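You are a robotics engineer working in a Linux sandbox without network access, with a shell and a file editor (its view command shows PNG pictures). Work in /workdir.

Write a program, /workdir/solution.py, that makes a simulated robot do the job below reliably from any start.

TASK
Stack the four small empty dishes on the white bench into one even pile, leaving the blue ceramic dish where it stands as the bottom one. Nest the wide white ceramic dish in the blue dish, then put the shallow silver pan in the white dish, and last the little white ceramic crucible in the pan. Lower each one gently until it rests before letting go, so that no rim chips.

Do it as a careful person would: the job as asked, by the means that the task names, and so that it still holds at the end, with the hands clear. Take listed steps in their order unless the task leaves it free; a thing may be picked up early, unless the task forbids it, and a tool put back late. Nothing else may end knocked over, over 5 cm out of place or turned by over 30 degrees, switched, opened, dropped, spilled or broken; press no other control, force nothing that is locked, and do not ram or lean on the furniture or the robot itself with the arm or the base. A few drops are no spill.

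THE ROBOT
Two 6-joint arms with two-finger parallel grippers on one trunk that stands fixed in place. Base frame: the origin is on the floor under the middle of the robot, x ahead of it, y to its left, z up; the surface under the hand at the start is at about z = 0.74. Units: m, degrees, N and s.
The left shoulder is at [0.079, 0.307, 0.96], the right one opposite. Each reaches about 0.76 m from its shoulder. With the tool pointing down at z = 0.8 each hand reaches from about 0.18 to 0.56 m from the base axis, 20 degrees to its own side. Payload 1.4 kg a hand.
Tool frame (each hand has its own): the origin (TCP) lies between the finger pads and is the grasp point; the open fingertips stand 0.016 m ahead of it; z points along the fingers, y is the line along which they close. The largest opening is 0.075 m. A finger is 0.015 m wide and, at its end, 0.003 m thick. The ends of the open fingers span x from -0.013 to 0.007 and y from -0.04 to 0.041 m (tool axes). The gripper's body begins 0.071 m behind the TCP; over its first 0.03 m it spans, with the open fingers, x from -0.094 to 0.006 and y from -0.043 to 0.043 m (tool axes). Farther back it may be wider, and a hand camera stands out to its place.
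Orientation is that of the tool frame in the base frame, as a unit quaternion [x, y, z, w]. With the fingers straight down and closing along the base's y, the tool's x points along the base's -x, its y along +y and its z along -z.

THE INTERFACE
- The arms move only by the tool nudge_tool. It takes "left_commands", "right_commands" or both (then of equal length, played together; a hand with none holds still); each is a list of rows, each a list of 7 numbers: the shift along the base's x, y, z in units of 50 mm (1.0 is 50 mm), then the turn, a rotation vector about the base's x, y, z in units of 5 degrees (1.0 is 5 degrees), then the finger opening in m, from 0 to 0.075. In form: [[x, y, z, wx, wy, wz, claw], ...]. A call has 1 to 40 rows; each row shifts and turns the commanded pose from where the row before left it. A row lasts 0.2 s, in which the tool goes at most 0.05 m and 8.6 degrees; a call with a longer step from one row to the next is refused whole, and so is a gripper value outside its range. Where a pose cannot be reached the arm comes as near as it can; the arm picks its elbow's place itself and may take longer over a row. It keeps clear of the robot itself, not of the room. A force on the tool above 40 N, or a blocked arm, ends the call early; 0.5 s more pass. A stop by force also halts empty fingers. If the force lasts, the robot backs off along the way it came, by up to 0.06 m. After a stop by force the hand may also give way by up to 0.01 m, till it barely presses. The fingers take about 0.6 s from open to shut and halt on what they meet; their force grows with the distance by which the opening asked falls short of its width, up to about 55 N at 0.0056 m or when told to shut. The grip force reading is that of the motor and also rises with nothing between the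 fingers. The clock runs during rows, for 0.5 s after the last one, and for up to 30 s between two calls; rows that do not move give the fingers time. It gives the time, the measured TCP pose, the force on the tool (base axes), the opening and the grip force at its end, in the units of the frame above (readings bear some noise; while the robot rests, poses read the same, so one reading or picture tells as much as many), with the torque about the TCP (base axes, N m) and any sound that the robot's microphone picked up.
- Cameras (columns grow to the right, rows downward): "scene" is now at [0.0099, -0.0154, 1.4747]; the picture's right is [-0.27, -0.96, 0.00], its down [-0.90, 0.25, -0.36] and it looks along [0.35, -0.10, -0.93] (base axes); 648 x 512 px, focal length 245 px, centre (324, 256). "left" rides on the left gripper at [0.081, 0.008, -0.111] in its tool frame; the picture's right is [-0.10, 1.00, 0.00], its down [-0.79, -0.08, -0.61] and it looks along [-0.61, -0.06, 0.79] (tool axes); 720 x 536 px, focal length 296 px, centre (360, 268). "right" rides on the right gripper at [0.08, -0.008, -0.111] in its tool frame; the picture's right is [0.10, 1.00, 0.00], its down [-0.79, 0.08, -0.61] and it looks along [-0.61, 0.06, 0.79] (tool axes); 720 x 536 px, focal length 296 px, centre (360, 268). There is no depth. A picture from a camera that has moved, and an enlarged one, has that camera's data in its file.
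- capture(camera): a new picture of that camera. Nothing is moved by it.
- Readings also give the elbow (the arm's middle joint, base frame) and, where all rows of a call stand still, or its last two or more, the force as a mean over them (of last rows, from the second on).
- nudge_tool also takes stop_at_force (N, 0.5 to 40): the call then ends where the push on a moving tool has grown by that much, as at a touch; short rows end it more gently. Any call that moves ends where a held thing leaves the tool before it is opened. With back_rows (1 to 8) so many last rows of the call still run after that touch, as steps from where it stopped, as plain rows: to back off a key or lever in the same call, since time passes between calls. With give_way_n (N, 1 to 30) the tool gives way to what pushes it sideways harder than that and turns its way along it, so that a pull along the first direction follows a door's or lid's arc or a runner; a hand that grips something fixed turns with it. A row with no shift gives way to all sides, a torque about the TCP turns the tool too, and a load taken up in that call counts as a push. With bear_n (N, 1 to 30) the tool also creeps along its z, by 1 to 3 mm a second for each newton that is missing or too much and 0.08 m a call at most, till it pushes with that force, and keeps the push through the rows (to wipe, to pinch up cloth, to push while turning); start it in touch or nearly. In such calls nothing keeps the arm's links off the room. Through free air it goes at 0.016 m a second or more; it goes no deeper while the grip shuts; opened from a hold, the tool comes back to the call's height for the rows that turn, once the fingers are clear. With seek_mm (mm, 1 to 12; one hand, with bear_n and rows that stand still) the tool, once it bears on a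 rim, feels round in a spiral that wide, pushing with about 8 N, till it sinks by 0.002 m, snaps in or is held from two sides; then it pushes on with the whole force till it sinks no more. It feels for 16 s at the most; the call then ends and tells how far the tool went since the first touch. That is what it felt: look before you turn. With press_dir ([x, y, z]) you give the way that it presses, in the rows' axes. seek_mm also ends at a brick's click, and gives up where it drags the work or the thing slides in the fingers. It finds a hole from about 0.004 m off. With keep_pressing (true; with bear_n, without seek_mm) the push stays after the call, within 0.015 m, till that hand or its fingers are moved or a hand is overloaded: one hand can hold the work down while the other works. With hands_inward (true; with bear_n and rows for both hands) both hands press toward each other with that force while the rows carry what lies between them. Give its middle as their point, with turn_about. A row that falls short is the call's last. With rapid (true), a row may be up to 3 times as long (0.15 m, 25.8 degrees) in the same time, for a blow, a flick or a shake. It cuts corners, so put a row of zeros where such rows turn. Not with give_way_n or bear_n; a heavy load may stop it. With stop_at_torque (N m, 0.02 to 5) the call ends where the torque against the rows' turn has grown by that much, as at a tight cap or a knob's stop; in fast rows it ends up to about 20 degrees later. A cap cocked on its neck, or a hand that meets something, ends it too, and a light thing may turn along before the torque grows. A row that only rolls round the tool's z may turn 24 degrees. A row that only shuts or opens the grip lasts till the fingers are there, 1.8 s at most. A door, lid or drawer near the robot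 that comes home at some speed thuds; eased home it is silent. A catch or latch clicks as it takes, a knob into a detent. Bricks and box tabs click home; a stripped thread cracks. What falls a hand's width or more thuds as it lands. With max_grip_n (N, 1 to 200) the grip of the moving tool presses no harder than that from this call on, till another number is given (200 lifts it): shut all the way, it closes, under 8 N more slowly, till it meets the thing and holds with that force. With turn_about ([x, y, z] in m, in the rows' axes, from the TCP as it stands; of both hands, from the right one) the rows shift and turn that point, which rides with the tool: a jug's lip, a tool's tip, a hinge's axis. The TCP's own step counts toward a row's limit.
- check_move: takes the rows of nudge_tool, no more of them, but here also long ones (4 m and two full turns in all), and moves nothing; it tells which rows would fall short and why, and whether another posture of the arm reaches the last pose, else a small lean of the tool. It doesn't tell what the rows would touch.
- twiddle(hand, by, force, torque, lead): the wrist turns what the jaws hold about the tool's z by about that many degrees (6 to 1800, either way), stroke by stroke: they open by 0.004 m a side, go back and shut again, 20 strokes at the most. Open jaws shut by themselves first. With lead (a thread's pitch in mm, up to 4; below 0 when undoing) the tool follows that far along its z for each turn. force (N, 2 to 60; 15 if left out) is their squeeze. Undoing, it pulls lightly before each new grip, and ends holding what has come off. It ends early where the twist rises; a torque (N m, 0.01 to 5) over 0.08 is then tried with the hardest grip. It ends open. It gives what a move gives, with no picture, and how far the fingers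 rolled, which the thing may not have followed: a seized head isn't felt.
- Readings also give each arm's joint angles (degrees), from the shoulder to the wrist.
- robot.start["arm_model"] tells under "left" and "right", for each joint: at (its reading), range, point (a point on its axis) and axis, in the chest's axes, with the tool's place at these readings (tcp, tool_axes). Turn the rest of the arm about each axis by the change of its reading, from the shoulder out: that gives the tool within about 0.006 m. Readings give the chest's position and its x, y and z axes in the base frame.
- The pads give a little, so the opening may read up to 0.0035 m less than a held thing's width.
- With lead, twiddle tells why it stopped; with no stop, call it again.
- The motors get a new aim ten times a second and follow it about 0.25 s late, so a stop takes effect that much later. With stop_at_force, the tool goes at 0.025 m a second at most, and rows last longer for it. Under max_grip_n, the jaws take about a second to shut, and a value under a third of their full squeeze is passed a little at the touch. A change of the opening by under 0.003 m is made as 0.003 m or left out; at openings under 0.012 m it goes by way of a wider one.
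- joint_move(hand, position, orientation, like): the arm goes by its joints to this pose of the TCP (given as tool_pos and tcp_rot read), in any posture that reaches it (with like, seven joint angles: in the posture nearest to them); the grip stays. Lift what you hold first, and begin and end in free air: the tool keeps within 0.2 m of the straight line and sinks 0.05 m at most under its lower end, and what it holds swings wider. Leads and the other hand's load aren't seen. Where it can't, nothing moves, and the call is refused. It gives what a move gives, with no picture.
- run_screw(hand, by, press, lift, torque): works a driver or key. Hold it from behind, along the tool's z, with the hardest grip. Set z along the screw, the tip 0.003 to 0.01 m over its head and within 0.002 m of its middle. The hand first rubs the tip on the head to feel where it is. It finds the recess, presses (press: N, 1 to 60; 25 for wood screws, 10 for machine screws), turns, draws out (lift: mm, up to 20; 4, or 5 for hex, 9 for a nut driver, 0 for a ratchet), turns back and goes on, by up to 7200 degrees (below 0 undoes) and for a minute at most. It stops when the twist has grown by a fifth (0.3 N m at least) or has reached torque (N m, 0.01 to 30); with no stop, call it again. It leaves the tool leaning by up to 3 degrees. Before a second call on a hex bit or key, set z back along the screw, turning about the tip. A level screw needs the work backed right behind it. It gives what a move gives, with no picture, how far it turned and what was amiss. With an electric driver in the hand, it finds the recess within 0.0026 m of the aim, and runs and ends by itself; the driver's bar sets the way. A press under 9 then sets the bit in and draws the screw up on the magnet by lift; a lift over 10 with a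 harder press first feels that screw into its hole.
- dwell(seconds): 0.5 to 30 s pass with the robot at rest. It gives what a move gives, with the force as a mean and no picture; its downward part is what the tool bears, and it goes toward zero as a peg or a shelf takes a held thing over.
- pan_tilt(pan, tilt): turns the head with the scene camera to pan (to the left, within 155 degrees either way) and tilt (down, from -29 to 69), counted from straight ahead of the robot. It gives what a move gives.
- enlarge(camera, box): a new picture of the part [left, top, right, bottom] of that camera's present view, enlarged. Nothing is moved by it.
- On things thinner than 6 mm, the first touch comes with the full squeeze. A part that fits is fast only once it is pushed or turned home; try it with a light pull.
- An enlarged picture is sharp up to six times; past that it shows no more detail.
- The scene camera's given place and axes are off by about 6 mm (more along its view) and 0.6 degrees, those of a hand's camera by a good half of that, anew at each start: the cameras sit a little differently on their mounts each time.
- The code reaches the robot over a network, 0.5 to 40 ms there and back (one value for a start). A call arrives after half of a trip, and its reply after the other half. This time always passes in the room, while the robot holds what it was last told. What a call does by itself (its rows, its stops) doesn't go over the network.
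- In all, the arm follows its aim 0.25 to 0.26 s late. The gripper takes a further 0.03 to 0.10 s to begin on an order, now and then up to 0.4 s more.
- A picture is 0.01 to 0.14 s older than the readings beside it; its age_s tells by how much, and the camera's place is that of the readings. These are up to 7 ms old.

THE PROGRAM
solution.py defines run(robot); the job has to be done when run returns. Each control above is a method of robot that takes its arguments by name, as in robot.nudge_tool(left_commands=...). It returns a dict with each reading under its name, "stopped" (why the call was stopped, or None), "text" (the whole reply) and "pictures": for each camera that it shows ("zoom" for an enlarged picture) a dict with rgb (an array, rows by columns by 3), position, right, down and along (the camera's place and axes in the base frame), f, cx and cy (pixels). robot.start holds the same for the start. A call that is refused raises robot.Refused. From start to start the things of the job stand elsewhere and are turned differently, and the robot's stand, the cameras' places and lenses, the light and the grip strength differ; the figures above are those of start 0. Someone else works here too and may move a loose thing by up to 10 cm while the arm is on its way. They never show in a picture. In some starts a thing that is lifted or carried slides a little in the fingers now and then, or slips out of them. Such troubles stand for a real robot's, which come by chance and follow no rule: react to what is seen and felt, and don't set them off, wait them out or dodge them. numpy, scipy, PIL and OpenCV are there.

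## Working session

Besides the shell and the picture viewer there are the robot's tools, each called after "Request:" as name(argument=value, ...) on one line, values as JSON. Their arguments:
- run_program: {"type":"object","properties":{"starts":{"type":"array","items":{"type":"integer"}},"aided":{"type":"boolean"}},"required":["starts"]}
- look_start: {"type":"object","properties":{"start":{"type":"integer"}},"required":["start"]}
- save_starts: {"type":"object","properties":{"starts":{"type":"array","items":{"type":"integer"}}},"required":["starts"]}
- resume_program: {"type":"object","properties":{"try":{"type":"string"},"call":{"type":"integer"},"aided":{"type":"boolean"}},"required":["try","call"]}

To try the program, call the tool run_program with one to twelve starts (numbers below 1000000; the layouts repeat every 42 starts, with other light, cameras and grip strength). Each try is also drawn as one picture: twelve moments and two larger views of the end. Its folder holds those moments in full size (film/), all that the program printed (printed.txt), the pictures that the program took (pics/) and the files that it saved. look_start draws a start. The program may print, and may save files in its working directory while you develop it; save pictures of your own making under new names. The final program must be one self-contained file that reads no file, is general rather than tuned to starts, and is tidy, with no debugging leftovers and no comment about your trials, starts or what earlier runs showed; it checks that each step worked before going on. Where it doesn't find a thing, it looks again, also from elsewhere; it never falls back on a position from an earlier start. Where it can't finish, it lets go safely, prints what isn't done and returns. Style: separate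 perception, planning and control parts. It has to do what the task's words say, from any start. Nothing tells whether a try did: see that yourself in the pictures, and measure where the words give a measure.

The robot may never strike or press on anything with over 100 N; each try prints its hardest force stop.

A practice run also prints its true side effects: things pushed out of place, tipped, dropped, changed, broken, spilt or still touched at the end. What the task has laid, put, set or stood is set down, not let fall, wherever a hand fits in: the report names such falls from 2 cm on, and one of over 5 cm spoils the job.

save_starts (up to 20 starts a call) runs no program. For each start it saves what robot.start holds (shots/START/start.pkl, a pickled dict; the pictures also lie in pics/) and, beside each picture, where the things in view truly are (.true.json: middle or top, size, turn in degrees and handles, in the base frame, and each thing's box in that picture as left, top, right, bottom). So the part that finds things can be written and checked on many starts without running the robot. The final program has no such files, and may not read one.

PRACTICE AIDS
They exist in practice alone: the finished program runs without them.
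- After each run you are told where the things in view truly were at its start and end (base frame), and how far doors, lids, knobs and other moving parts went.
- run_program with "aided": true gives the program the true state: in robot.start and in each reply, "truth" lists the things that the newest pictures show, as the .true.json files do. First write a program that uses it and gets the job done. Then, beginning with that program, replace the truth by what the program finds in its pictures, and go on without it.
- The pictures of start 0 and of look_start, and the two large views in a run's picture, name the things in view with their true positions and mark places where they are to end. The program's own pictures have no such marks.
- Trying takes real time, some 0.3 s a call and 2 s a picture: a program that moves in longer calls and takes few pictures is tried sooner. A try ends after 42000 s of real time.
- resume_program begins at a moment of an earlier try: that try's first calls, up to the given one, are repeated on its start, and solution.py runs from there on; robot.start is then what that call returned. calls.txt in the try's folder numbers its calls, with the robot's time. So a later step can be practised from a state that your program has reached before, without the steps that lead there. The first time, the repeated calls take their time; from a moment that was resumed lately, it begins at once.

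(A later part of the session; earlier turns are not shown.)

```bash
cd /workdir && ls && cat build.sh && wc -l src/*.py && cat src/a_head.py src/b_perc.py
```

```text
__pycache__
brief.sh
build.sh
ctl.py
debug.py
dev.py
drop.py
e1.py
e2.py
e3.py
e4.py
ed.py
fits.pkl
good_v1.py
good_v2_untested.py
io_.py
kin.py
lg.py
main.py
mkdrop.sh
mont.py
per.py
pics
plot.py
prof.py
reach.py
runs
shots
show.py
solution.py
src
src_v1
src_v2a
src_v2b
st.py
start0
t1.py
t10.py
t11.py
t12.py
t13.py
t14.py
t15.py
t16.py
t17.py
t18.py
t19.py
t2.py
t20.py
t21.py
t22.py
t23.py
t24.py
t25.py
t26.py
t27.py
t28.py
t3.py
t30.py
t31.py
t32.py
t33.py
t34.py
t35.py
t36.py
t37.py
t38.py
t39.py
t4.py
t40.py
t41.py
t5.py
t6.py
t7.py
t8.py
t9.py
tab.py
v
#!/bin/sh
cd /workdir; cat src/a_head.py src/b_perc.py src/c_survey.py src/d_plan.py src/e_ctl.py > main.py
if [ "$1" = final ]; then cp main.py solution.py; else cat main.py debug.py > solution.py; fi
python3 -c "import ast;ast.parse(open('/workdir/solution.py').read())"
  254 src/a_head.py
  296 src/b_perc.py
  225 src/c_survey.py
  221 src/d_plan.py
  547 src/e_ctl.py
 1543 total
"""Stack the four dishes: white dish in the blue one, then the pan, then the crucible.

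Perception fits models of the dishes to the edges in a picture. The head camera
finds them; the hand cameras measure them against the fingertips, because the
read pose of a hand is off by more than a rim grip allows. Planning picks the
hand and the side to grip from. Control moves the soft arms and checks each step.
Lengths are in metres and angles in radians.
"""
from contextlib import suppress
from dataclasses import dataclass, replace
from functools import cache

import cv2
import numpy as np
from scipy import ndimage
from scipy.spatial.transform import Rotation

BENCH = 0.74
UP = np.array([0.0, 0.0, 1.0])


class Trouble(Exception):
    """A step did not work; the job looks again and goes on from what it sees."""


class Unseen(Trouble):
    """The head camera does not show a dish."""


class Dropped(Trouble):
    """A dish has left the fingers."""


class Blocked(Trouble):
    """The hand has run into something."""


# ------------------------------------------------------------------ geometry

def unit(vector):
    return np.asarray(vector, float) / np.linalg.norm(vector)


def heading(azimuth):
    return np.array([np.cos(azimuth), np.sin(azimuth), 0.0])


def turn_by(vector):
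    """The rotation matrix of a rotation vector."""
    angle = np.linalg.norm(vector)
    if angle < 1e-12:
        return np.eye(3)
    x, y, z = vector / angle
    cross = np.array([[0, -z, y], [z, 0, -x], [-y, x, 0]])
    return np.eye(3) + np.sin(angle) * cross + (1 - np.cos(angle)) * cross @ cross


def turn_vector(matrix):
    return Rotation.from_matrix(matrix).as_rotvec()


def angle_between(a, b):
    return np.arctan2(np.linalg.norm(np.cross(a, b)), a @ b)


def turn_onto(a, b):
    """The shortest rotation that takes direction a to direction b."""
    axis = np.cross(a, b)
    return turn_by(axis / max(np.linalg.norm(axis), 1e-12) * angle_between(a, b))


def across(axis):
    """Two unit vectors at right angles to the axis and to each other."""
    first = unit(np.cross([0.0, 1.0, 0.0] if abs(axis[1]) < 0.9 else [1.0, 0.0, 0.0], axis))
    return first, np.cross(axis, first)


def spokes(axis, count):
    first, second = across(axis)
    angles = np.arange(count) * 2 * np.pi / count
    return np.cos(angles)[:, None] * first + np.sin(angles)[:, None] * second


def apart(a, b):
    """The level distance between two points."""
    return np.linalg.norm((a - b)[..., :2], axis=-1)


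@dataclass(frozen=True, eq=False)
class Block:
    """A box in the room that the hand has to stay out of."""
    low: np.ndarray
    high: np.ndarray

    def distance(self, points):
        gaps = np.maximum(self.low - points, points - self.high)
        return np.linalg.norm(np.maximum(gaps, 0), axis=-1) + np.minimum(gaps.max(-1), 0)


# ------------------------------------------------------ the dishes and the hand

GREY = (1 / 3, 1 / 3, 1 / 3)
DARK = (-1 / 3, -1 / 3, -1 / 3)
WARM = (0.6, 0.4, 0.0)


@dataclass(frozen=True)
class Edge:
    """A circle on a dish that shows as an edge, or the side outline from there down to a second circle.

    The inner side of a 'rim' edge is brighter in the tint; other edges may step either way.
    """
    part: str
    radius: float
    depth: float
    weight: float
    tint: tuple = GREY
    down_to: tuple = None


@dataclass(frozen=True)
class Shape:
    name: str
    radius: float
    height: float
    wall: float
    foot: float
    edges: tuple
    shade: tuple             # the range of its brightness, as a share of the bench's
    seat: float = 0.0        # height of its rim over the rim of the dish that it nests in
    askew: float = 0.0       # from this tilt on it does not sit evenly
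    flare: float = 0.0       # lean of the wall where it is pinched; 0 if it is gripped whole
    grip_depth: float = 0.0  # how far below the rim the fingertips go
    open_to: float = 0.0     # finger opening on the way in
    let_go_by: float = 0.0   # by how much the fingers open to let it go
    aside: float = 0.0       # how far off centre it is set down, to leave room for the outer finger
    squeeze: float = 200.0   # limit of the grip force in newtons
    load: float = 0.0        # weight in newtons
    sure: float = 0.42       # the least score of a fit that is believed


BLUE = Shape('blue dish', 0.0598, 0.040, 0.0021, 0.0500, (
    Edge('rim', 0.0598, 0, 1.0, (-0.3, 0.3, 0.7)), Edge('rim', 0.0577, 0, 0.6, (-0.7, -0.3, 0.0)),
    Edge('floor', 0.0488, 0.037, 0.4), Edge('foot', 0.0503, 0.0385, 0.4)), (0.6, 1.4))
WHITE = Shape('white dish', 0.0598, 0.030, 0.0023, 0.0520, (
    Edge('rim', 0.0598, 0, 1.0, WARM), Edge('rim', 0.0575, 0, 0.5, DARK),
    Edge('floor', 0.0488, 0.027, 0.4), Edge('foot', 0.0526, 0.0275, 0.3)), (0.6, 1.5),
    seat=0.0155, askew=np.radians(4), flare=np.radians(15), grip_depth=0.010, open_to=0.028,
    let_go_by=0.014, load=2.0)
PAN = Shape('pan', 0.0447, 0.0135, 0.0011, 0.0387, (
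    Edge('rim', 0.0447, 0, 1.0), Edge('rim', 0.0436, 0, 1.0, DARK),
    Edge('floor', 0.0385, 0.012, 0.7), Edge('foot', 0.0387, 0.0125, 0.2)), (0.35, 1.1),
    seat=-0.0115, askew=np.radians(6), flare=np.radians(19), grip_depth=0.007, open_to=0.021,
    let_go_by=0.0035, aside=0.003, load=0.1)
CRUCIBLE = Shape('crucible', 0.0209, 0.040, 0.0027, 0.0127, (
    Edge('lip', 0.0208, 0, 1.0, WARM), Edge('rim', 0.0182, 0, 1.0, DARK),
    Edge('foot', 0.0126, 0.040, 0.8), Edge('side', 0.0205, 0.003, 0.2, down_to=(0.0194, 0.019)),
    Edge('side', 0.0191, 0.020, 0.25, down_to=(0.0128, 0.039))), (0.7, 1.4),
    seat=0.0285, askew=np.radians(12), grip_depth=0.026, open_to=0.064,
    let_go_by=0.016, squeeze=20.0, load=0.3, sure=0.48)
PILE = (BLUE, WHITE, PAN, CRUCIBLE)
NEST = replace(WHITE, name='white dish in the blue one', height=BLUE.height + WHITE.seat, foot=BLUE.foot, edges=(
    *WHITE.edges[:2], Edge('foot', 0.0598, 0.0155, 0.4), Edge('foot', 0.0503, 0.054, 0.3)))

TIP = np.array([0.0068, 0.0, 0.015])  # the corner of a fingertip that the hand camera sees, tool axes
TIP_MID = np.array([-0.003, 0.0, 0.015])  # the middle of the fingertips
TIP_GAP = 0.003                       # by so much these corners stand wider than the opening
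FINGER = ((0.017, 0.0, 0.008, 0.003), (-0.012, -0.022, 0.008, 0.009),
          (-0.067, -0.06, 0.010, 0.023))  # cross-sections: z, from x, to x, thickness


def gripper_parts(opening):
    """The corners of the convex parts of the fingers and the palm, in tool axes."""
    parts = [[(x, side * (opening / 2 + y), z) for z, x0, x1, thick in FINGER[k:k + 2]
              for x in (x0, x1) for y in (0, thick)] for k in (0, 1) for side in (-1, 1)]
    parts.append([(x, y, z) for x in (-0.094, 0.008) for y in (-0.05, 0.05) for z in (-0.067, -0.09)])
    return np.array(parts)


def hand_points(opening):
    """Points that fill the room taken by the hand, its wrist and its camera, in tool axes."""
    sections = [[(x, y, z) for x in np.linspace(back, 0.008, 5) for y in np.linspace(-half, half, 7)]
                for z, back, half in ((0.017, -0.013, opening / 2 + 0.004), (-0.071, -0.094, 0.055),
                                      (-0.1, -0.094, 0.05), (-0.12, -0.08, 0.04), (-0.2, -0.08, 0.04))]
    camera = np.array([0.086, 0.0, -0.119]) + 0.032 * np.r_[np.eye(3), -np.eye(3)]
    return np.r_[np.linspace(sections[:-1], sections[1:], 6).reshape(-1, 3), camera]


@dataclass(frozen=True, eq=False)
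class Dish:
    """A dish somewhere: the middle of its rim, its upward axis and how well a picture bears it out."""
    shape: Shape
    centre: np.ndarray
    axis: np.ndarray
    score: float = 0.0

    def sure(self):
        return self.score > self.shape.sure

    def likely(self):
        """Whether the fit is good enough, given that the dish was expected there."""
        return self.score > self.shape.sure - 0.1

    def moved(self, shift):
        return replace(self, centre=self.centre + shift)

    def seen_from(self, place, turn):
        return replace(self, centre=(self.centre - place) @ turn, axis=self.axis @ turn)

    def carried_by(self, place, turn):
        return replace(self, centre=place + turn @ self.centre, axis=turn @ self.axis)

    def seat_for(self, shape):
        return Dish(shape, self.centre + shape.seat * self.axis, self.axis)

    def tilt(self):
        return angle_between(self.axis, UP)

    def leans(self):
        return self.tilt() > np.radians(8)

    def sole(self):
        return self.centre - self.shape.height * self.axis

    def tipped(self, turn):
        """The dish turned about the middle of its sole."""
        return replace(self, centre=self.sole() + self.shape.height * turn @ self.axis, axis=turn @ self.axis)

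    def bounds(self, margin):
        ring = spokes(self.axis, 36)
        return np.r_[self.centre + ring * (self.shape.radius + margin),
                     self.sole() + ring * (self.shape.foot + margin)]

    def distance(self, points):
        """How far the points are from the cylinder that holds the dish."""
        out = apart(points, self.centre) - self.shape.radius
        over = points[..., 2] - self.centre[2]
        return np.where((out > 0) & (over > 0), np.hypot(out, over), np.maximum(out, over))

    def hides(self, eye, points, margin=0.001):
        """Which of the points the dish hides from the eye."""
        shape, rays = self.shape, points - eye
        depths = np.linspace(0, shape.height, 8)[:, None]
        sink = -(rays @ self.axis)
        reach = (depths - (self.centre - eye) @ self.axis) / np.where(np.abs(sink) < 1e-9, 1e-9, sink)
        off = np.linalg.norm(eye + reach[..., None] * rays - (self.centre - depths * self.axis)[:, None], axis=-1)
        before = (reach > 0) & (reach < 0.995)
        within = before & (off < shape.radius + (shape.foot - shape.radius) * depths / shape.height + margin)
        through_mouth = (off[0] < shape.radius - shape.wall - margin) & (within == before).all(0) & ~before[-1]
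        return within.any(0) & ~(before[0] & through_mouth)


def standing(shape, point):
    return Dish(shape, np.array([point[0], point[1], BENCH + shape.height]), UP)


# ---------------------------------------------------------------- perception

class View:
    """A picture with its camera."""

    def __init__(self, picture):
        self.rgb = picture['rgb'].astype(np.float32)
        self.eye = np.array(picture['position'], float)
        left, _, right = np.linalg.svd(np.array([picture[key] for key in ('right', 'down', 'along')], float))
        self.axes = left @ right
        self.focal = picture['f']
        self.middle = np.array([picture['cx'], picture['cy']]) - 0.5
        self.blocked = np.zeros(self.rgb.shape[:2], bool)
        self._slopes = {}

    def to_pixels(self, local):
        return self.middle + self.focal * local[..., :2] / np.maximum(local[..., 2:], 1e-3)

    def project(self, points):
        return self.to_pixels((points - self.eye) @ self.axes.T)

    def rays(self, pixels):
        flat = (pixels - self.middle) / self.focal
        return np.concatenate([flat, np.ones_like(flat[..., :1])], -1) @ self.axes

    def at_height(self, point, height):
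        """The point at this height that lies on the same line of sight."""
        return self.eye + (point - self.eye) * (height - self.eye[2]) / (point[2] - self.eye[2])

    def scale(self, point):
        """Pixels per metre at the point."""
        return self.focal / max((point - self.eye) @ self.axes[2], 0.02)

    def box_around(self, points, pad):
        size = np.array(self.blocked.shape[::-1])
        pixels = self.project(np.asarray(points))
        low = np.clip(pixels.min(0) - pad, 0, size - 40)
        high = np.clip(pixels.max(0) + pad, low + 40, size)
        return [int(value) for value in (*low, *high)]

    def block(self, bodies):
        """Leave out what lies behind these convex bodies, each given by its corners."""
        mask = np.ones(self.blocked.shape, np.uint8)
        for corners in bodies:
            cv2.fillConvexPoly(mask, cv2.convexHull(np.rint(self.project(corners)).astype(np.int32)), 0)
        self.blocked |= cv2.distanceTransform(mask, cv2.DIST_L2, 3) <= 0.001 * self.scale(bodies[0][0]) + 2

    def shows(self, pixels):
        height, width = self.blocked.shape
        u, v = np.rint(pixels[..., 0]).astype(int), np.rint(pixels[..., 1]).astype(int)
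        inside = (u >= 3) & (u < width - 3) & (v >= 3) & (v < height - 3)
        return inside & ~self.blocked[np.clip(v, 0, height - 1), np.clip(u, 0, width - 1)]

    @staticmethod
    def sample(image, pixels):
        flat = pixels.reshape(-1, pixels.shape[-2], 2).astype(np.float32)
        values = cv2.remap(image, flat, None, cv2.INTER_LINEAR, borderMode=cv2.BORDER_REPLICATE)
        return values.reshape(*pixels.shape[:-1], -1)

    def colours(self, points):
        return self.sample(self.rgb, self.project(points))

    def contrast(self, edge, pixels, outward, blur=1.0):
        """The height of the step across the edge at these pixels, in grey levels."""
        key = (edge.tint, round(blur, 1))
        if key not in self._slopes:
            smooth = cv2.GaussianBlur(self.rgb @ np.float32(edge.tint), (0, 0), key[1])
            self._slopes[key] = np.dstack([cv2.Sobel(smooth, -1, 1, 0), cv2.Sobel(smooth, -1, 0, 1)]) * key[1] * 0.31
        step = -(self.sample(self._slopes[key], pixels) * outward).sum(-1) * self.shows(pixels)
        return step if edge.part == 'rim' else np.abs(step)


def squash(step, knee=6.0):
    return step / (np.abs(step) + knee)


def side_lines(eye, dish, edge, count):
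    """Points down both sides of a conical wall where the line of sight grazes it, with the ways out and along."""
    (radius, depth), sight = edge.down_to, eye - dish.centre + edge.depth * dish.axis
    slope, level = (edge.radius - radius) / (depth - edge.depth), sight - (sight @ dish.axis) * dish.axis
    cos = min((edge.radius + slope * sight @ dish.axis) / np.linalg.norm(level), 0.9)
    sides = np.repeat([-1, 1], count // 2)[:, None] * np.cross(dish.axis, unit(level))
    radial = cos * unit(level) + np.sqrt(1 - cos ** 2) * sides
    along = -dish.axis - slope * radial
    down = np.abs(np.linspace(-1, 1, count))[:, None] * (depth - edge.depth)
    return dish.centre - edge.depth * dish.axis + edge.radius * radial + down * along, radial, along


def outline(view, dish, edge, others, count=120):
    """Points along an edge, their pixels, the outward normals in the picture, and which are in plain sight."""
    shape = dish.shape
    if edge.down_to:
        points, radial, along = side_lines(view.eye, dish, edge, count)
    else:
        radial = spokes(dish.axis, count)
        points, along = dish.centre - edge.depth * dish.axis + edge.radius * radial, np.cross(dish.axis, radial)
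    pixels = view.project(points)
    along = view.project(points + 1e-4 * along) - pixels
    normals = along[:, ::-1] * [1, -1] / np.maximum(np.linalg.norm(along, axis=1, keepdims=True), 1e-12)
    normals *= np.sign(((view.project(points + 1e-4 * radial) - pixels) * normals).sum(1))[:, None]
    seen = np.ones(count, bool)
    if edge.part == 'floor':
        seen = ~dish.hides(view.eye, points - 0.002 * radial + 0.001 * dish.axis)
    elif edge.part == 'foot':
        facing = radial - dish.axis * (shape.radius - shape.foot) / shape.height
        sight = view.eye - points
        seen = (facing * sight).sum(1) > 0.1 * np.linalg.norm(sight, axis=1)
    for other in others:
        seen &= ~other.hides(view.eye, points)
    return points, pixels, normals, seen


def agreement(view, dish, others=()):
    """From 0 to 1: how much of the dish's visible outline lies on edges of the picture."""
    total, weight = 0.0, 15.0
    for edge in dish.shape.edges:
        _, pixels, normals, seen = outline(view, dish, edge, others)
        seen &= view.shows(pixels)
        near = pixels + np.array([-1.0, 0.0, 1.0])[:, None, None] * normals
        step = ndimage.uniform_filter1d(view.contrast(edge, near, normals), 3, axis=1, mode='wrap').max(0)
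        total += edge.weight * squash(np.maximum(step, 0))[seen].sum()
        weight += edge.weight * seen.sum()
    return total / weight


def nearest_edges(view, edge, pixels, normals, spread):
    """For each outline pixel: how far along its normal the best edge lies, and how good that edge is."""
    shifts = np.linspace(-2.5, 2.5, 25) * spread
    step = view.contrast(edge, pixels + shifts[:, None, None] * normals, normals, 1.0 if spread < 3 else 1.5)
    step = np.maximum(ndimage.uniform_filter1d(step, 3, axis=1, mode='wrap'), 0)
    low, mid, high = step[:-2], step[1:-1], step[2:]
    merit = ((mid > low) & (mid >= high)) * squash(mid, 10.0) * np.exp(-0.25 * (shifts[1:-1, None] / spread) ** 2)
    peak = merit.argmax(0), np.arange(len(pixels))
    fine = 0.5 * (high - low)[peak] / np.maximum((2 * mid - low - high)[peak], 1e-6)
    return shifts[peak[0] + 1] + np.clip(fine, -0.5, 0.5) * (shifts[1] - shifts[0]), merit[peak]


def refine(view, dish, others=(), lean=0.1, drift=0.02):
    """Draw the dish onto the nearest edges; its axis and place are expected to be right within lean and drift."""
    expected = dish
    prior = np.array([drift, drift, drift, lean, lean]) ** -2
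    for reach in (0.003, 0.003, 0.002, 0.002, 0.0012, 0.0012, 0.0007, 0.0007, 0.0004, 0.0004):
        spread = max(reach * view.scale(dish.centre), 1.0)
        tips = np.array(across(dish.axis))
        rows, misses, weights = [], [], []
        for edge in dish.shape.edges:
            points, pixels, normals, seen = outline(view, dish, edge, others)
            miss, merit = nearest_edges(view, edge, pixels, normals, spread)
            moves = [*np.eye(3), *(np.cross(tip, points - dish.centre) for tip in tips)]
            rows.append(np.stack([((view.project(points + 1e-5 * move) - pixels) * normals).sum(1) * 1e5
                                  for move in moves], 1))
            misses.append(miss)
            weights.append(edge.weight * merit * (seen & view.shows(pixels)))
        rows, miss, weight = np.vstack(rows), np.concatenate(misses), np.concatenate(weights)
        pull = prior * np.r_[expected.centre - dish.centre, tips @ np.cross(dish.axis, expected.axis)]
        change = np.zeros(5)
        for _ in range(4):
            trust = 0.3 * weight / (spread ** 2 + ((miss - rows @ change) / 0.6) ** 2)
            change = np.linalg.solve(rows.T @ (trust[:, None] * rows) + np.diag(prior), rows.T @ (trust * miss) + pull)
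        dish = replace(dish, centre=dish.centre + change[:3], axis=turn_by(change[3:] @ tips) @ dish.axis)
    return replace(dish, score=agreement(view, dish, others))


def best(fits):
    return max(filter(None, fits), key=lambda dish: dish.score, default=None)


def best_places(view, guess, centres, others=(), keep=6):
    """The dish at those of a grid of centres where its outline best meets the picture's edges."""
    local = ((centres - view.eye) @ view.axes.T).astype(np.float32)
    blur = float(np.clip(0.0009 * view.scale(guess.centre), 1.0, 3.0))
    total = np.zeros(centres.shape[:3], np.float32)
    for edge in guess.shape.edges:
        points, _, normals, seen = outline(view, guess, edge, others, 36)
        for point, normal in zip(points[seen], normals[seen]):
            pixels = view.to_pixels(local + view.axes @ (point - guess.centre))
            total += edge.weight * squash(view.contrast(edge, pixels, normal, blur))
    total *= np.abs(centres[..., 2] - guess.centre[2]) < 0.02
    peaks = np.argwhere(total == ndimage.maximum_filter(total, (3, 5, 5)))
    peaks = peaks[np.argsort(-total[tuple(peaks.T)])[:keep]]
    return [replace(guess, centre=centres[tuple(peak)]) for peak in peaks]


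def fits_near(view, guess, span, others=(), lean=0.1):
    """Fits of a dish within about span of the guess; the others may hide parts of it."""
    sight = unit(guess.centre - view.eye)
    first, second = across(sight)
    grid = np.arange(-span, span + 1e-6, 0.0015)
    depths = np.linspace(-span, span, 2 * int(span / 0.005) + 3)
    centres = guess.centre + depths[:, None, None, None] * sight + grid[:, None, None] * first + grid[:, None] * second
    return [refine(view, start, others, lean) for start in (guess, *best_places(view, guess, centres, others))]


def likeliest(fits, guess, span):
    return max(fits, key=lambda dish: dish.score - 0.04 * (np.linalg.norm(dish.centre - guess.centre) / span) ** 2)


def locate(view, guess, span, others=(), lean=0.1):
    return likeliest(fits_near(view, guess, span, others, lean), guess, span)


def search(view, guess, span):
    """Like locate, for a camera that may be turned by some degrees: a weak fit is also tried from tilted guesses.

    However the camera is turned, it stays as high over the plane of the rim; a fit that denies this loses score.
    """
    def rated(fit):
        doubt = abs((view.eye - fit.centre) @ fit.axis - (view.eye - guess.centre) @ guess.axis)
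        return replace(fit, score=fit.score - 5 * max(doubt - 0.025, 0))

    fits = fits_near(view, guess, span)
    if likeliest(map(rated, fits), guess, span).score < guess.shape.sure + 0.06:
        for way in spokes(guess.axis, 4):
            fits += fits_near(view, replace(guess, axis=unit(guess.axis + 0.1 * way)), span)
    return likeliest(map(rated, fits), guess, span)


def askew_fits(view, shape, top):
    """Fits of a dish that lies on this top of the pile or leans against it, at tilts at which its inside shows."""
    steps = np.arange(-0.12, 0.121, 0.002)
    centres = top.centre + np.stack(np.meshgrid([-0.015, 0.015], steps, steps, indexing='ij')[::-1], -1)
    guesses = [Dish(shape, top.centre, np.cos(tilt) * UP + np.sin(tilt) * way) for tilt in np.radians([0, 14, 28, 42])
               for way in spokes(UP, 1 + int(28 * np.sin(tilt)))]
    return [refine(view, start, lean=0.15) for guess in guesses if guess.axis @ unit(view.eye - top.centre) > 0.3
            for start in best_places(view, guess, centres, keep=2)]


def pan_in(view, base):
    """The fit of the pan in the white dish, where it lies flat or leans on the wall."""
    flat = locate(view, base.seat_for(PAN), 0.012, [base], lean=0.05)
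    if flat.score > PAN.sure + 0.12:
        return flat
    guesses = [Dish(PAN, base.centre + 0.014 * way, unit(UP - 0.42 * way)) for way in spokes(UP, 10)]
    leaning = best(locate(view, guess, 0.015, [base], lean=0.15) for guess in guesses)
    return leaning if leaning.score > max(flat.score + 0.05, PAN.sure) else flat


def follow(view, dish):
    """The fit of a standing dish that was measured a moment ago, of which only an arc may show."""
    fit = refine(view, dish, lean=0.01, drift=0.0015)
    near = locate(view, dish, 0.012, lean=0.02)
    fit = near if near.score > fit.score + 0.03 else fit
    if not fit.sure() and (far := locate(view, dish, 0.035)).sure() and far.score > fit.score + 0.1:
        return far
    return fit


def recheck(view, dish, others=()):
    """A held dish as it was, unless the picture shows that it has slid in the fingers."""
    fit, score = locate(view, dish, 0.015, others, lean=0.2), agreement(view, dish, others)
    return fit if fit.score > score + 0.07 else replace(dish, score=score)


def refind(view, dish, closing):
    """A dish that has been lifted or carried; one that is held whole may have swung into line with the fingers."""
    swings = [turn_by(angle * closing) for angle in np.radians([0] if dish.shape.flare else [0, -15])]
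    return best(locate(view, replace(dish, axis=swing @ dish.axis), 0.015, lean=0.2) for swing in swings)


def find_fingertips(view, place, turn, opening):
    """The lines of sight to both fingertips in tool axes, or None unless both stand out clearly."""
    grey, zoom, tips = cv2.GaussianBlur(view.rgb.mean(2), (0, 0), 0.8), 3, []
    for side in (-1, 1):
        tip = place + turn @ (TIP + [0, side * (opening + TIP_GAP) / 2, 0])
        mm = view.scale(tip) * 1e-3 * zoom
        size = int(30 * mm / zoom)
        centre = view.project(tip) + [0, 3 * mm / zoom]
        patch = cv2.resize(cv2.getRectSubPix(grey, (size, size), tuple(centre)), None, fx=zoom, fy=zoom)
        dark, light = np.percentile(patch[-size:], 8), np.median(patch[:size])
        labels, _ = ndimage.label(patch < dark + 0.3 * (light - dark))
        rows, columns = np.nonzero(labels == np.bincount(labels[-size:].ravel(), minlength=2)[1:].argmax() + 1)
        if light < 1.5 * dark or not len(rows) or rows.min() == 0:
            return None
        top = rows.min()
        narrow, wide = (np.sum(rows == top + int(below * mm)) / mm for below in (2, 6))
        if not (2.0 < narrow < 5.5 and 4.0 < wide < 10.5):
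            return None
        spot = np.array([columns[rows < top + 1.5 * mm].mean(), top])
        tips.append(centre + (spot - (size * zoom - 1) / 2) / zoom)
    return view.rays(np.array(tips)) @ turn


def eye_from_fingertips(sightings):
    """Where the hand camera sits in tool axes, from (opening, lines of sight) pairs; None if they disagree."""
    rows, values = [[0, 0, 0, 0.1]], [0.1 * TIP_GAP]
    for opening, rays in sightings:
        for side, ray in zip((-1, 1), rays):
            for normal in across(unit(ray)):
                rows.append([*normal, -side * normal[1] / 2])
                values.append(normal @ (TIP + [0, side * opening / 2, 0]))
    solution = np.linalg.lstsq(rows, values, rcond=None)[0]
    return solution[:3] if np.abs(np.array(rows) @ solution - values).max() < 0.0005 else None
```

```bash
cd /workdir && cat src/c_survey.py src/d_plan.py
```

```text
def bench_grid(step, height=BENCH):
    """Points over the part of the bench that the arms can reach, as rows (x) by columns (y)."""
    xs, ys = np.meshgrid(np.arange(0.26, 0.78, step), np.arange(-0.8, 0.8, step), indexing='ij')
    return np.stack([xs, ys, np.full_like(xs, height)], -1)


def ring_peaks(view, shape, keep=4, step=0.0015):
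    """The places on the whole bench where the picture shows most of a rim of this size."""
    plane = bench_grid(step, BENCH + shape.height)
    plane = plane[:, view.shows(view.project(plane)).any(0)]
    colours, shown = view.colours(plane), view.shows(view.project(plane))
    total = np.zeros(shown.shape, np.float32)
    for edge in shape.edges[:2]:
        slope_x, slope_y = np.gradient(cv2.GaussianBlur(colours @ np.float32(edge.tint), (0, 0), 0.7))
        for x, y, _ in spokes(UP, 40):
            votes = np.float32(squash(-2.5 * (slope_x * x + slope_y * y)) * shown)
            inward = np.float32([[1, 0, -y * edge.radius / step], [0, 1, -x * edge.radius / step]])
            total += edge.weight * cv2.warpAffine(votes, inward, votes.shape[::-1])
    peaks = np.argwhere(total == ndimage.maximum_filter(total, 9))
    return [Dish(shape, plane[tuple(peak)], UP) for peak in peaks[np.argsort(-total[tuple(peaks.T)])[:keep]]]


def colour_of_bench(view):
    grid = bench_grid(0.004)
    middle = (np.abs(grid[..., 0] - 0.48) < 0.06) & (np.abs(grid[..., 1]) < 0.4) & view.shows(view.project(grid))
    return np.median(view.colours(grid)[middle], 0)


def tone(view, points, bench_colour):
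    """The median colour at these points, as a share of the bench's."""
    return np.median(view.colours(points.reshape(1, -1, 3))[0], 0) / bench_colour


def wall_is_blue(view, dish, bench_colour, outside):
    """Whether the near wall is blue on its outside, or else the far wall on its inside."""
    shape, radial = dish.shape, spokes(dish.axis, 72)
    radial = radial[np.argsort(radial @ (dish.centre - view.eye) * (1 if outside else -1))[:18]]
    shares = np.array([0.55, 0.65, 0.75] if outside else [0.25, 0.35, 0.45])[:, None, None]
    wall = dish.centre + radial * (shape.radius + (shape.foot - shape.radius) * shares)
    red, _, blue = tone(view, wall - dish.axis * shape.height * shares, bench_colour)
    return blue > 1.1 * red


def has_its_colour(view, dish, bench_colour):
    shape = dish.shape
    rings = np.concatenate([spokes(dish.axis, 24) * share for share in (0.3, 0.6, 0.85)])
    colour = tone(view, dish.centre + shape.radius * rings, bench_colour)
    if shape in (BLUE, WHITE) and wall_is_blue(view, dish, bench_colour, False) != (shape is BLUE):
        return False
    return shape.shade[0] < colour.mean() < shape.shade[1] and (shape is BLUE or colour.max() < 1.3 * colour.min())


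def levelled(view):
    """The view of a hand, turned so that the plainest wide dish in it stands flat."""
    fits = (refine(view, peak) for shape in (BLUE, WHITE, NEST, PAN) for peak in ring_peaks(view, shape, keep=2))
    dish = best(fit for fit in fits if fit.sure() and not fit.leans())
    if dish:
        view.axes = view.axes @ turn_onto(dish.axis, UP).T
    return view


def sanding_tables(view, bench_colour):
    """The sander's table, if it shows: it juts out over the bench from under a pink disc in a black guard."""
    grid, ring = bench_grid(0.004, BENCH + 0.213)[50:], spokes(heading(0), 24)
    inner, outer, guard = (view.colours(grid[:, :, None] + radius * ring[ring[:, 2] > -0.3]) / bench_colour
                           for radius in (0.04, 0.064, 0.08))
    red, green, blue = np.moveaxis(np.concatenate([inner, outer], 2), -1, 0)
    pink = np.clip((red - green - np.abs(green - blue)) / 0.1, 0, 1).mean(2)
    score = ndimage.gaussian_filter(pink - guard.mean((2, 3)), 1)
    disc = grid.reshape(-1, 3)[score.argmax()]
    return [Block(disc + [-0.152, -0.082, -0.05], disc + [0.1, 0.082, -0.02])] if score.max() > 0.25 else []


class Survey:
    """What the cameras show: the even part of the pile, the loose dishes, the open bench and the fixtures.

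    A fallen dish can hide the pile, so the pile may be given as it stood before the fall.
    """
    STEP = 0.002

    def __init__(self, wide, close_ups, hand_views=(), pile=()):
        self.wide, self.close_ups, self.hand_views = wide, close_ups, list(map(levelled, hand_views))
        self.grid, self.bench_colour = bench_grid(self.STEP), colour_of_bench(wide)
        self.pile, self.loose = list(pile), {}
        if pile:
            self.pile_view = self._close_up(pile[0].centre)
        else:
            blue, self.pile_view = self._blue()
            self.pile.append(blue)
        for shape in PILE[len(self.pile):]:
            self._add(shape, after_fall=bool(pile))
        self.room = self._open_bench()
        self.back = self._back_line()
        self.blocks = sanding_tables(wide, self.bench_colour)

    def dishes(self, but=None):
        return [dish for dish in (*self.pile, *self.loose.values()) if dish.shape is not but]

    def over_pile(self, dish):
        return apart(dish.centre, self.pile[0].centre) < BLUE.radius

    def _close_up(self, point):
        return min(self.close_ups, key=lambda view: abs(view.project(point)[0] - view.rgb.shape[1] / 2))

    def _bench_in(self, view):
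        return colour_of_bench(view) if view in self.hand_views else self.bench_colour

    def _on_bench(self, shape, views):
        """The best fit of a dish that stands on the bench, or None; a hand's view counts for less from afar."""
        found = []
        for view in views:
            by_hand = view in self.hand_views
            for peak in ring_peaks(view, shape):
                dish = refine(view, peak, self.dishes(), lean=0.1 if by_hand else 0.02)
                if dish.score > shape.sure + 0.03 * by_hand and has_its_colour(view, dish, self._bench_in(view)):
                    centre = view.at_height(dish.centre, BENCH + shape.height)
                    doubt = 0.3 * (apart(centre, view.eye) - 0.2) if by_hand else 0.0
                    found.append(replace(standing(shape, centre), score=dish.score - doubt))
        return best(fit for fit in found if all(other.distance(fit.sole()) > shape.foot / 2 for other in self.dishes()))

    def _in_pile(self, shape):
        """The fit of a dish in the top of the pile, or None."""
        seat, view = self.pile[-1].seat_for(shape), self.pile_view
        if shape is WHITE and wall_is_blue(view, self.pile[0], self._bench_in(view), False):
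            return None
        dish = locate(view, seat, 0.012 if shape is PAN else 0.024, self.pile[1:], lean=0.05)
        if not (dish.sure() and has_its_colour(view, dish, self._bench_in(view))):
            return None
        return replace(dish, centre=view.at_height(dish.centre, seat.centre[2]))

    def _askew(self, shape):
        """The fit of a dish that lies on the pile or leans against it, as high as it must be to rest so; or None."""
        top, view = self.pile[-1], self.pile_view
        dish = best(fit for fit in askew_fits(view, shape, top) if has_its_colour(view, fit, self.bench_colour))
        if not (dish and dish.score > shape.sure + 0.04 and (dish.leans() or self.over_pile(dish))):
            return None
        dip = shape.foot * np.sin(dish.tilt())
        lowest = max(top.centre[2] - 1.4 * dip, top.sole()[2]) if self.over_pile(dish) else BENCH
        return replace(dish, centre=view.at_height(dish.centre, lowest + dip + shape.height * dish.axis[2]))

    def _blue_under(self, white, view):
        """The blue dish, if its wall shows under the white dish; else None."""
        blue = replace(standing(BLUE, view.at_height(white.centre, BENCH + NEST.height)), score=white.score)
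        return blue if wall_is_blue(view, blue, self._bench_in(view), True) else None

    def _blue(self):
        """The blue dish, bare or with the white one in it, and the view that shows it best."""
        blue = self._on_bench(BLUE, self.close_ups)
        if not blue and (white := self._on_bench(WHITE, self.close_ups)):
            blue = self._blue_under(white, self._close_up(white.centre))
        if blue:
            return blue, self._close_up(blue.centre)
        views = {}
        for view in self.hand_views:
            nest = self._on_bench(NEST, [view])
            views[self._on_bench(BLUE, [view]) or nest and self._blue_under(nest, view)] = view
        if not (blue := best(views)):
            raise Unseen('the blue dish is not in sight')
        return blue, views[blue]

    def _add(self, shape, after_fall):
        """Find a dish and count it as loose or as part of the pile.

        A white dish that has fallen can be wedged at a slant too small to see, so it is set down anew.
        A pan that has fallen into the white dish need only be slid to the middle.
        """
        is_next, top = shape is PILE[len(self.pile)], self.pile[-1]
        fallen = after_fall and is_next and shape.flare
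        nested = self._in_pile(shape) if is_next else None
        dish = best([nested, self._on_bench(shape, self.close_ups + self.hand_views)])
        askew = self._askew(shape) if fallen else None
        if askew and (not dish or askew.score > dish.score + (0.05 if dish is nested else -0.02)):
            dish = askew
        if not dish:
            return
        if fallen and shape is PAN and apart(dish.centre, top.centre) < 0.036:
            self.pile.append(replace(top.seat_for(PAN), axis=dish.axis if dish.leans() else UP))
        elif not fallen and dish is nested and self._is_even(dish):
            self.pile.append(replace(dish, axis=UP))
        else:
            self.loose[shape] = dish

    def _is_even(self, dish):
        return dish.tilt() < 1.5 * dish.shape.askew and apart(dish.centre, self.pile[:2][-1].centre) < 0.012

    def _open_bench(self):
        """For each cell of the grid, how far it is from the bench's edges and from fixtures."""
        plain = np.zeros(self.grid.shape[:2], bool)
        for view in self.close_ups:
            logs = np.log(view.colours(self.grid) + 10)
            steep = [np.abs(ndimage.gaussian_filter(logs.mean(-1), blur, order=order))
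                     for blur, order in (((0.8, 4), (1, 0)), ((4, 0.8), (0, 1)))]
            like_bench = np.abs(logs - np.log(self.bench_colour + 10)).max(-1) < 0.5
            plain |= view.shows(view.project(self.grid)) & like_bench & (np.maximum(*steep) < 0.022)
        for dish in self.dishes():
            plain |= dish.hides(self.wide.eye, self.grid.reshape(-1, 3), 0.012).reshape(plain.shape)
        plain |= ndimage.binary_fill_holes(plain)
        room = ndimage.distance_transform_edt(np.pad(plain, 1))[1:-1, 1:-1] * self.STEP
        labels, _ = ndimage.label(room > 0.02)
        return room * (labels > 0) * np.isin(labels, [labels[self._cell(dish.centre)] for dish in self.dishes()])

    def _back_line(self):
        """For each column of the grid, where fixtures begin; notches from shadows and bays behind dishes left out."""
        back = np.where(self.room.any(0), ((self.grid[..., 0] + 0.012) * (self.room > 0)).max(0), 1.0)
        return ndimage.grey_opening(ndimage.grey_closing(back, int(0.08 / self.STEP)), int(0.16 / self.STEP))

    def room_at(self, points):
        return self.room[self._cell(points)]

    def fixture_gap(self, points):
        """How far the nearest of these points stays from what stands behind the open bench or hangs over it."""
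        before_back = self.back[self._cell(points)[1]] - points[:, 0]
        return np.min([before_back, *(block.distance(points) for block in self.blocks)])

    def _cell(self, points):
        cells = np.rint((points - self.grid[0, 0])[..., :2] / self.STEP).astype(int)
        return tuple(np.clip(cells, 0, np.array(self.grid.shape[:2]) - 1).T)

    def free_spots(self, radius, but=None):
        """Points of the bench with this much clear bench all round, and how much they have."""
        spots = self.grid[::12, ::12].reshape(-1, 3)
        room = np.min([self.room_at(spots), *(dish.distance(spots) for dish in self.dishes(but))], 0)
        return spots[room > radius], room[room > radius]


# ------------------------------------------------------------------ planning

HOVER = 0.07    # height over a grip pose from which a dish is first looked at
CLEAR = 0.025   # room under a dish that is carried over the bench
SKIM = 0.02     # room under a dish that is carried over another one
AZIMUTHS = np.radians(np.arange(-108, 109, 12))


class Kinematics:
    """The geometry of an arm, from the robot's own model."""

    def __init__(self, model, chest):
        self.real = [k for k, axis in enumerate(model['axis']) if np.linalg.norm(axis) > 0.5]
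        self.rest = np.radians(model['at'])[self.real]
        self.low, self.high = np.radians(model['range'])[self.real].T
        self.pivots = np.array(model['point'])[self.real] + chest
        self.axes = np.array([unit(model['axis'][k]) for k in self.real])
        self.place = np.array(model['tcp']) + chest
        self.turn = Rotation.from_matrix(np.array(model['tool_axes']).T).as_matrix()

    def forward(self, angles):
        """The tool's place and turn, and the Jacobian."""
        turn, shift, pivots, axes = np.eye(3), np.zeros(3), [], []
        for pivot, axis, angle in zip(self.pivots, self.axes, angles - self.rest):
            pivots.append(turn @ pivot + shift)
            axes.append(turn @ axis)
            turn = turn @ turn_by(axis * angle)
            shift = pivots[-1] - turn @ pivot
        place = turn @ self.place + shift
        return place, turn @ self.turn, np.r_[np.cross(axes, place - np.array(pivots)).T, np.array(axes).T]

    def solve(self, place, turn, angles):
        """The joint angles for a pose, found from the given ones on; None if it is out of reach."""
        weights = np.array([1, 1, 1, 0.2, 0.2, 0.2])
        for _ in range(25):
            now, turned, jacobian = self.forward(angles)
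            miss, jacobian = weights * np.r_[place - now, turn_vector(turn @ turned.T)], weights[:, None] * jacobian
            if np.linalg.norm(miss) < 2e-4:
                return angles
            step = jacobian.T @ np.linalg.solve(jacobian @ jacobian.T + 1e-4 * np.eye(6), miss)
            angles = np.clip(angles + step * min(1, 0.6 / np.abs(step).max()), self.low + 0.02, self.high - 0.02)
        return None

    def slack(self, poses):
        """The least angle by which a joint stays off its limit over these poses; -1 if one is out of reach."""
        angles, least = self.rest, np.inf
        for place, turn in poses:
            angles = self.solve(place, turn, angles)
            if angles is None:
                return -1
            least = min(least, (angles - self.low).min(), (self.high - angles).min())
        return least

    def route(self, angles, poses, step):
        """Joint angles along straight lines through the poses; None if a part is out of reach."""
        path = []
        for place, turn in poses:
            start, turned, _ = self.forward(angles)
            twist = turn_vector(turn @ turned.T)
            count = int(np.ceil(max(np.linalg.norm(place - start) / step, np.linalg.norm(twist) / (4 * step), 1)))
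            for share in np.arange(1, count + 1) / count:
                angles = self.solve(start + share * (place - start), turn_by(share * twist) @ turned, angles)
                if angles is None:
                    return None
                path.append(angles)
        return path

    def gate(self, place):
        """A place in free air between the shoulder and this one, by way of which the hand comes and goes."""
        out = unit((place - self.pivots[0]) * [1, 1, 0])
        return self.pivots[0] * [1, 1, 0] + 0.3 * out + (BENCH + 0.19) * UP


def frame(axis, toward):
    side = unit(np.cross(axis, toward))
    return np.c_[np.cross(side, axis), side, axis]


@dataclass(frozen=True, eq=False)
class Grip:
    """A dish in tool axes, and the direction in tool axes that the hand comes along, seen from above."""
    dish: Dish
    outward: np.ndarray
    merit: float = 1.0

    def pose(self, dish, azimuth):
        """The tool pose that makes the gripped dish coincide with this one."""
        turn = frame(dish.axis, heading(azimuth)) @ frame(self.dish.axis, self.outward).T
        return dish.centre - turn @ self.dish.centre, turn

    def raised(self, height, place, turn):
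        """The pose that is higher by so much; a hand that holds its dish whole draws back along its fingers."""
        way = UP if self.dish.shape.flare else turn[:, 2] / turn[2, 2]
        return place + height * way, turn

    def azimuth(self, turn):
        x, y, _ = turn @ self.outward
        return np.arctan2(y, x)


@cache
def grips_for(shape):
    """Wide dishes are pinched by the near wall, with the camera to either side.

    The crucible is taken whole; a hand that leans more reaches farther, but sees less of it.
    """
    grips = []
    if shape.flare:
        sin, cos = np.sin(shape.flare), np.cos(shape.flare)
        for side in (1, -1):
            outward, up = np.array([0, side * cos, sin]), np.array([0, side * sin, -cos])
            wall = TIP_MID - [0, 0, shape.grip_depth]
            grips.append(Grip(Dish(shape, wall + (shape.radius - shape.wall / 2) * outward, up), outward))
    else:
        for lean, merit in zip(np.radians([18, 28, 38]), (1.0, 0.9, 0.6)):
            outward, up = np.array([-np.cos(lean), 0, np.sin(lean)]), np.array([-np.sin(lean), 0, -np.cos(lean)])
            grips.append(Grip(Dish(shape, TIP + shape.grip_depth * up, up), outward, merit))
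    return grips


def stance(body, grip, dish, survey):
    """The merit and the azimuth of the best way to have this grip on the dish; no merit if there is none."""
    hand = hand_points(dish.shape.open_to)
    others = [other for other in survey.dishes(but=dish.shape)
              if dish.leans() or apart(other.centre, dish.centre) > 0.04]
    choice = 0.0, None
    for azimuth in AZIMUTHS:
        place, turn = grip.pose(dish, azimuth)
        poses = [grip.raised(height, place, turn) for height in (0, CLEAR, HOVER)]
        points = place + hand @ turn.T
        clear = min([0.03, *(other.distance(points).min() for other in others)])
        if clear < 0.003 or points[:, 2].min() < BENCH - 0.002:
            continue
        slack = body.slack([poses[0], poses[-1], (place + 0.06 * UP + 0.015 * heading(azimuth), turn)])
        gap = min(0.02, *(survey.fixture_gap(at + hand @ turn.T) for at, _ in poses))
        ahead = 1 - 0.3 * azimuth ** 2 if abs(azimuth) < np.radians(61) else 0.2
        merit = np.clip(slack / np.radians(40), 0, 1) ** 1.5 * ahead * clear / 0.03 * np.exp((gap - 0.02) / 0.01)
        if slack > np.radians(5) and merit > choice[0]:
            choice = merit, azimuth
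    return choice


@dataclass(frozen=True, eq=False)
class Transfer:
    """One hand's part: take the dish from one azimuth and set it down at the goal from another."""
    merit: float
    side: str
    grip: Grip
    dish: Dish
    take_from: float
    goal: Dish
    put_from: float
    base: Dish = None  # the dish of the pile that the goal is measured from; None on the bench


def transfers(bodies, dish, goal, survey):
    """All the ways in which one hand can take the dish to the goal."""
    found = []
    for side, body in bodies.items():
        for grip in grips_for(dish.shape):
            take, take_from = stance(body, grip, dish, survey)
            put, put_from = stance(body, grip, goal, survey) if take else (0, None)
            if put:
                found.append(Transfer(grip.merit * take * put, side, grip, dish, take_from, goal, put_from))
    return found


def plan_transfer(bodies, survey, shape, mishaps):
    """The next transfer of a dish: into the pile, or to where the other hand can take it on much better.

    The mishaps are transfers that have gone wrong; their hand counts for less, and more so with the same grip.
    """
    def rated(way):
        shares = [0.65 if failed.grip is way.grip else 0.85 for failed in mishaps
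                  if failed.side == way.side and failed.dish.shape is shape]
        return replace(way, merit=way.merit * np.prod(shares))

    def best_of(start, end):
        return max(map(rated, transfers(bodies, start, end, survey)), key=lambda way: way.merit, default=None)

    dish = survey.loose[shape]
    base = survey.pile[0] if shape is WHITE else replace(survey.pile[1], shape=NEST)
    goal = survey.pile[-1].seat_for(shape)
    direct = best_of(dish, goal)
    to_beat = 2 * direct.merit if direct else 0.0
    if to_beat < 0.6:
        spots, room = survey.free_spots(shape.radius + 0.03, but=shape)
        stretch = np.max([apart(spots, body.pivots[0]) for body in bodies.values()], 0)
        for spot in spots[np.argsort(stretch - np.minimum(room, shape.radius + 0.06))[:6]]:
            halt = standing(shape, spot)
            first = best_of(dish, halt)
            second = first and best_of(halt, goal)
            if second and first.merit * second.merit > to_beat:
                return first
    if not direct:
        raise Trouble(f'no hand can take the {shape.name} to the pile')
    return replace(direct, base=base)


def carry_way(survey, grip, start, start_azimuth, end, end_azimuth):
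    """A dish and its azimuth along a way low over the open bench, and over the other dishes where it meets them."""
    shape, shares = start.shape, np.linspace(0, 1, max(int(apart(start.centre, end.centre) / 0.02), 2) + 1)
    hand = hand_points(shape.open_to)

    def bowed(inward):
        way = start.centre + shares[:, None] * (end.centre - start.centre)
        way[:-1, 0] -= inward * np.sqrt(np.sin(np.pi * shares[:-1]))
        way[:-1, 2] = min(start.centre[2], end.centre[2])
        for other in survey.dishes(but=shape):
            gap = np.maximum(apart(way, other.centre) - other.shape.radius - shape.radius - 0.03, 0)
            way[:-1, 2] = np.maximum(way[:, 2], other.centre[2] + SKIM + shape.height - gap)[:-1]
        return [(Dish(shape, point, UP), start_azimuth + share * (end_azimuth - start_azimuth))
                for point, share in zip(way, shares)]

    def room(dish, azimuth):
        place, turn = grip.pose(dish, azimuth)
        return min(survey.room_at(dish.centre) - shape.radius, survey.fixture_gap(place + hand @ turn.T), 0.03)

    return max(map(bowed, (0, 0.02, 0.04)), key=lambda way: sum(room(*stage) for stage in way))
```

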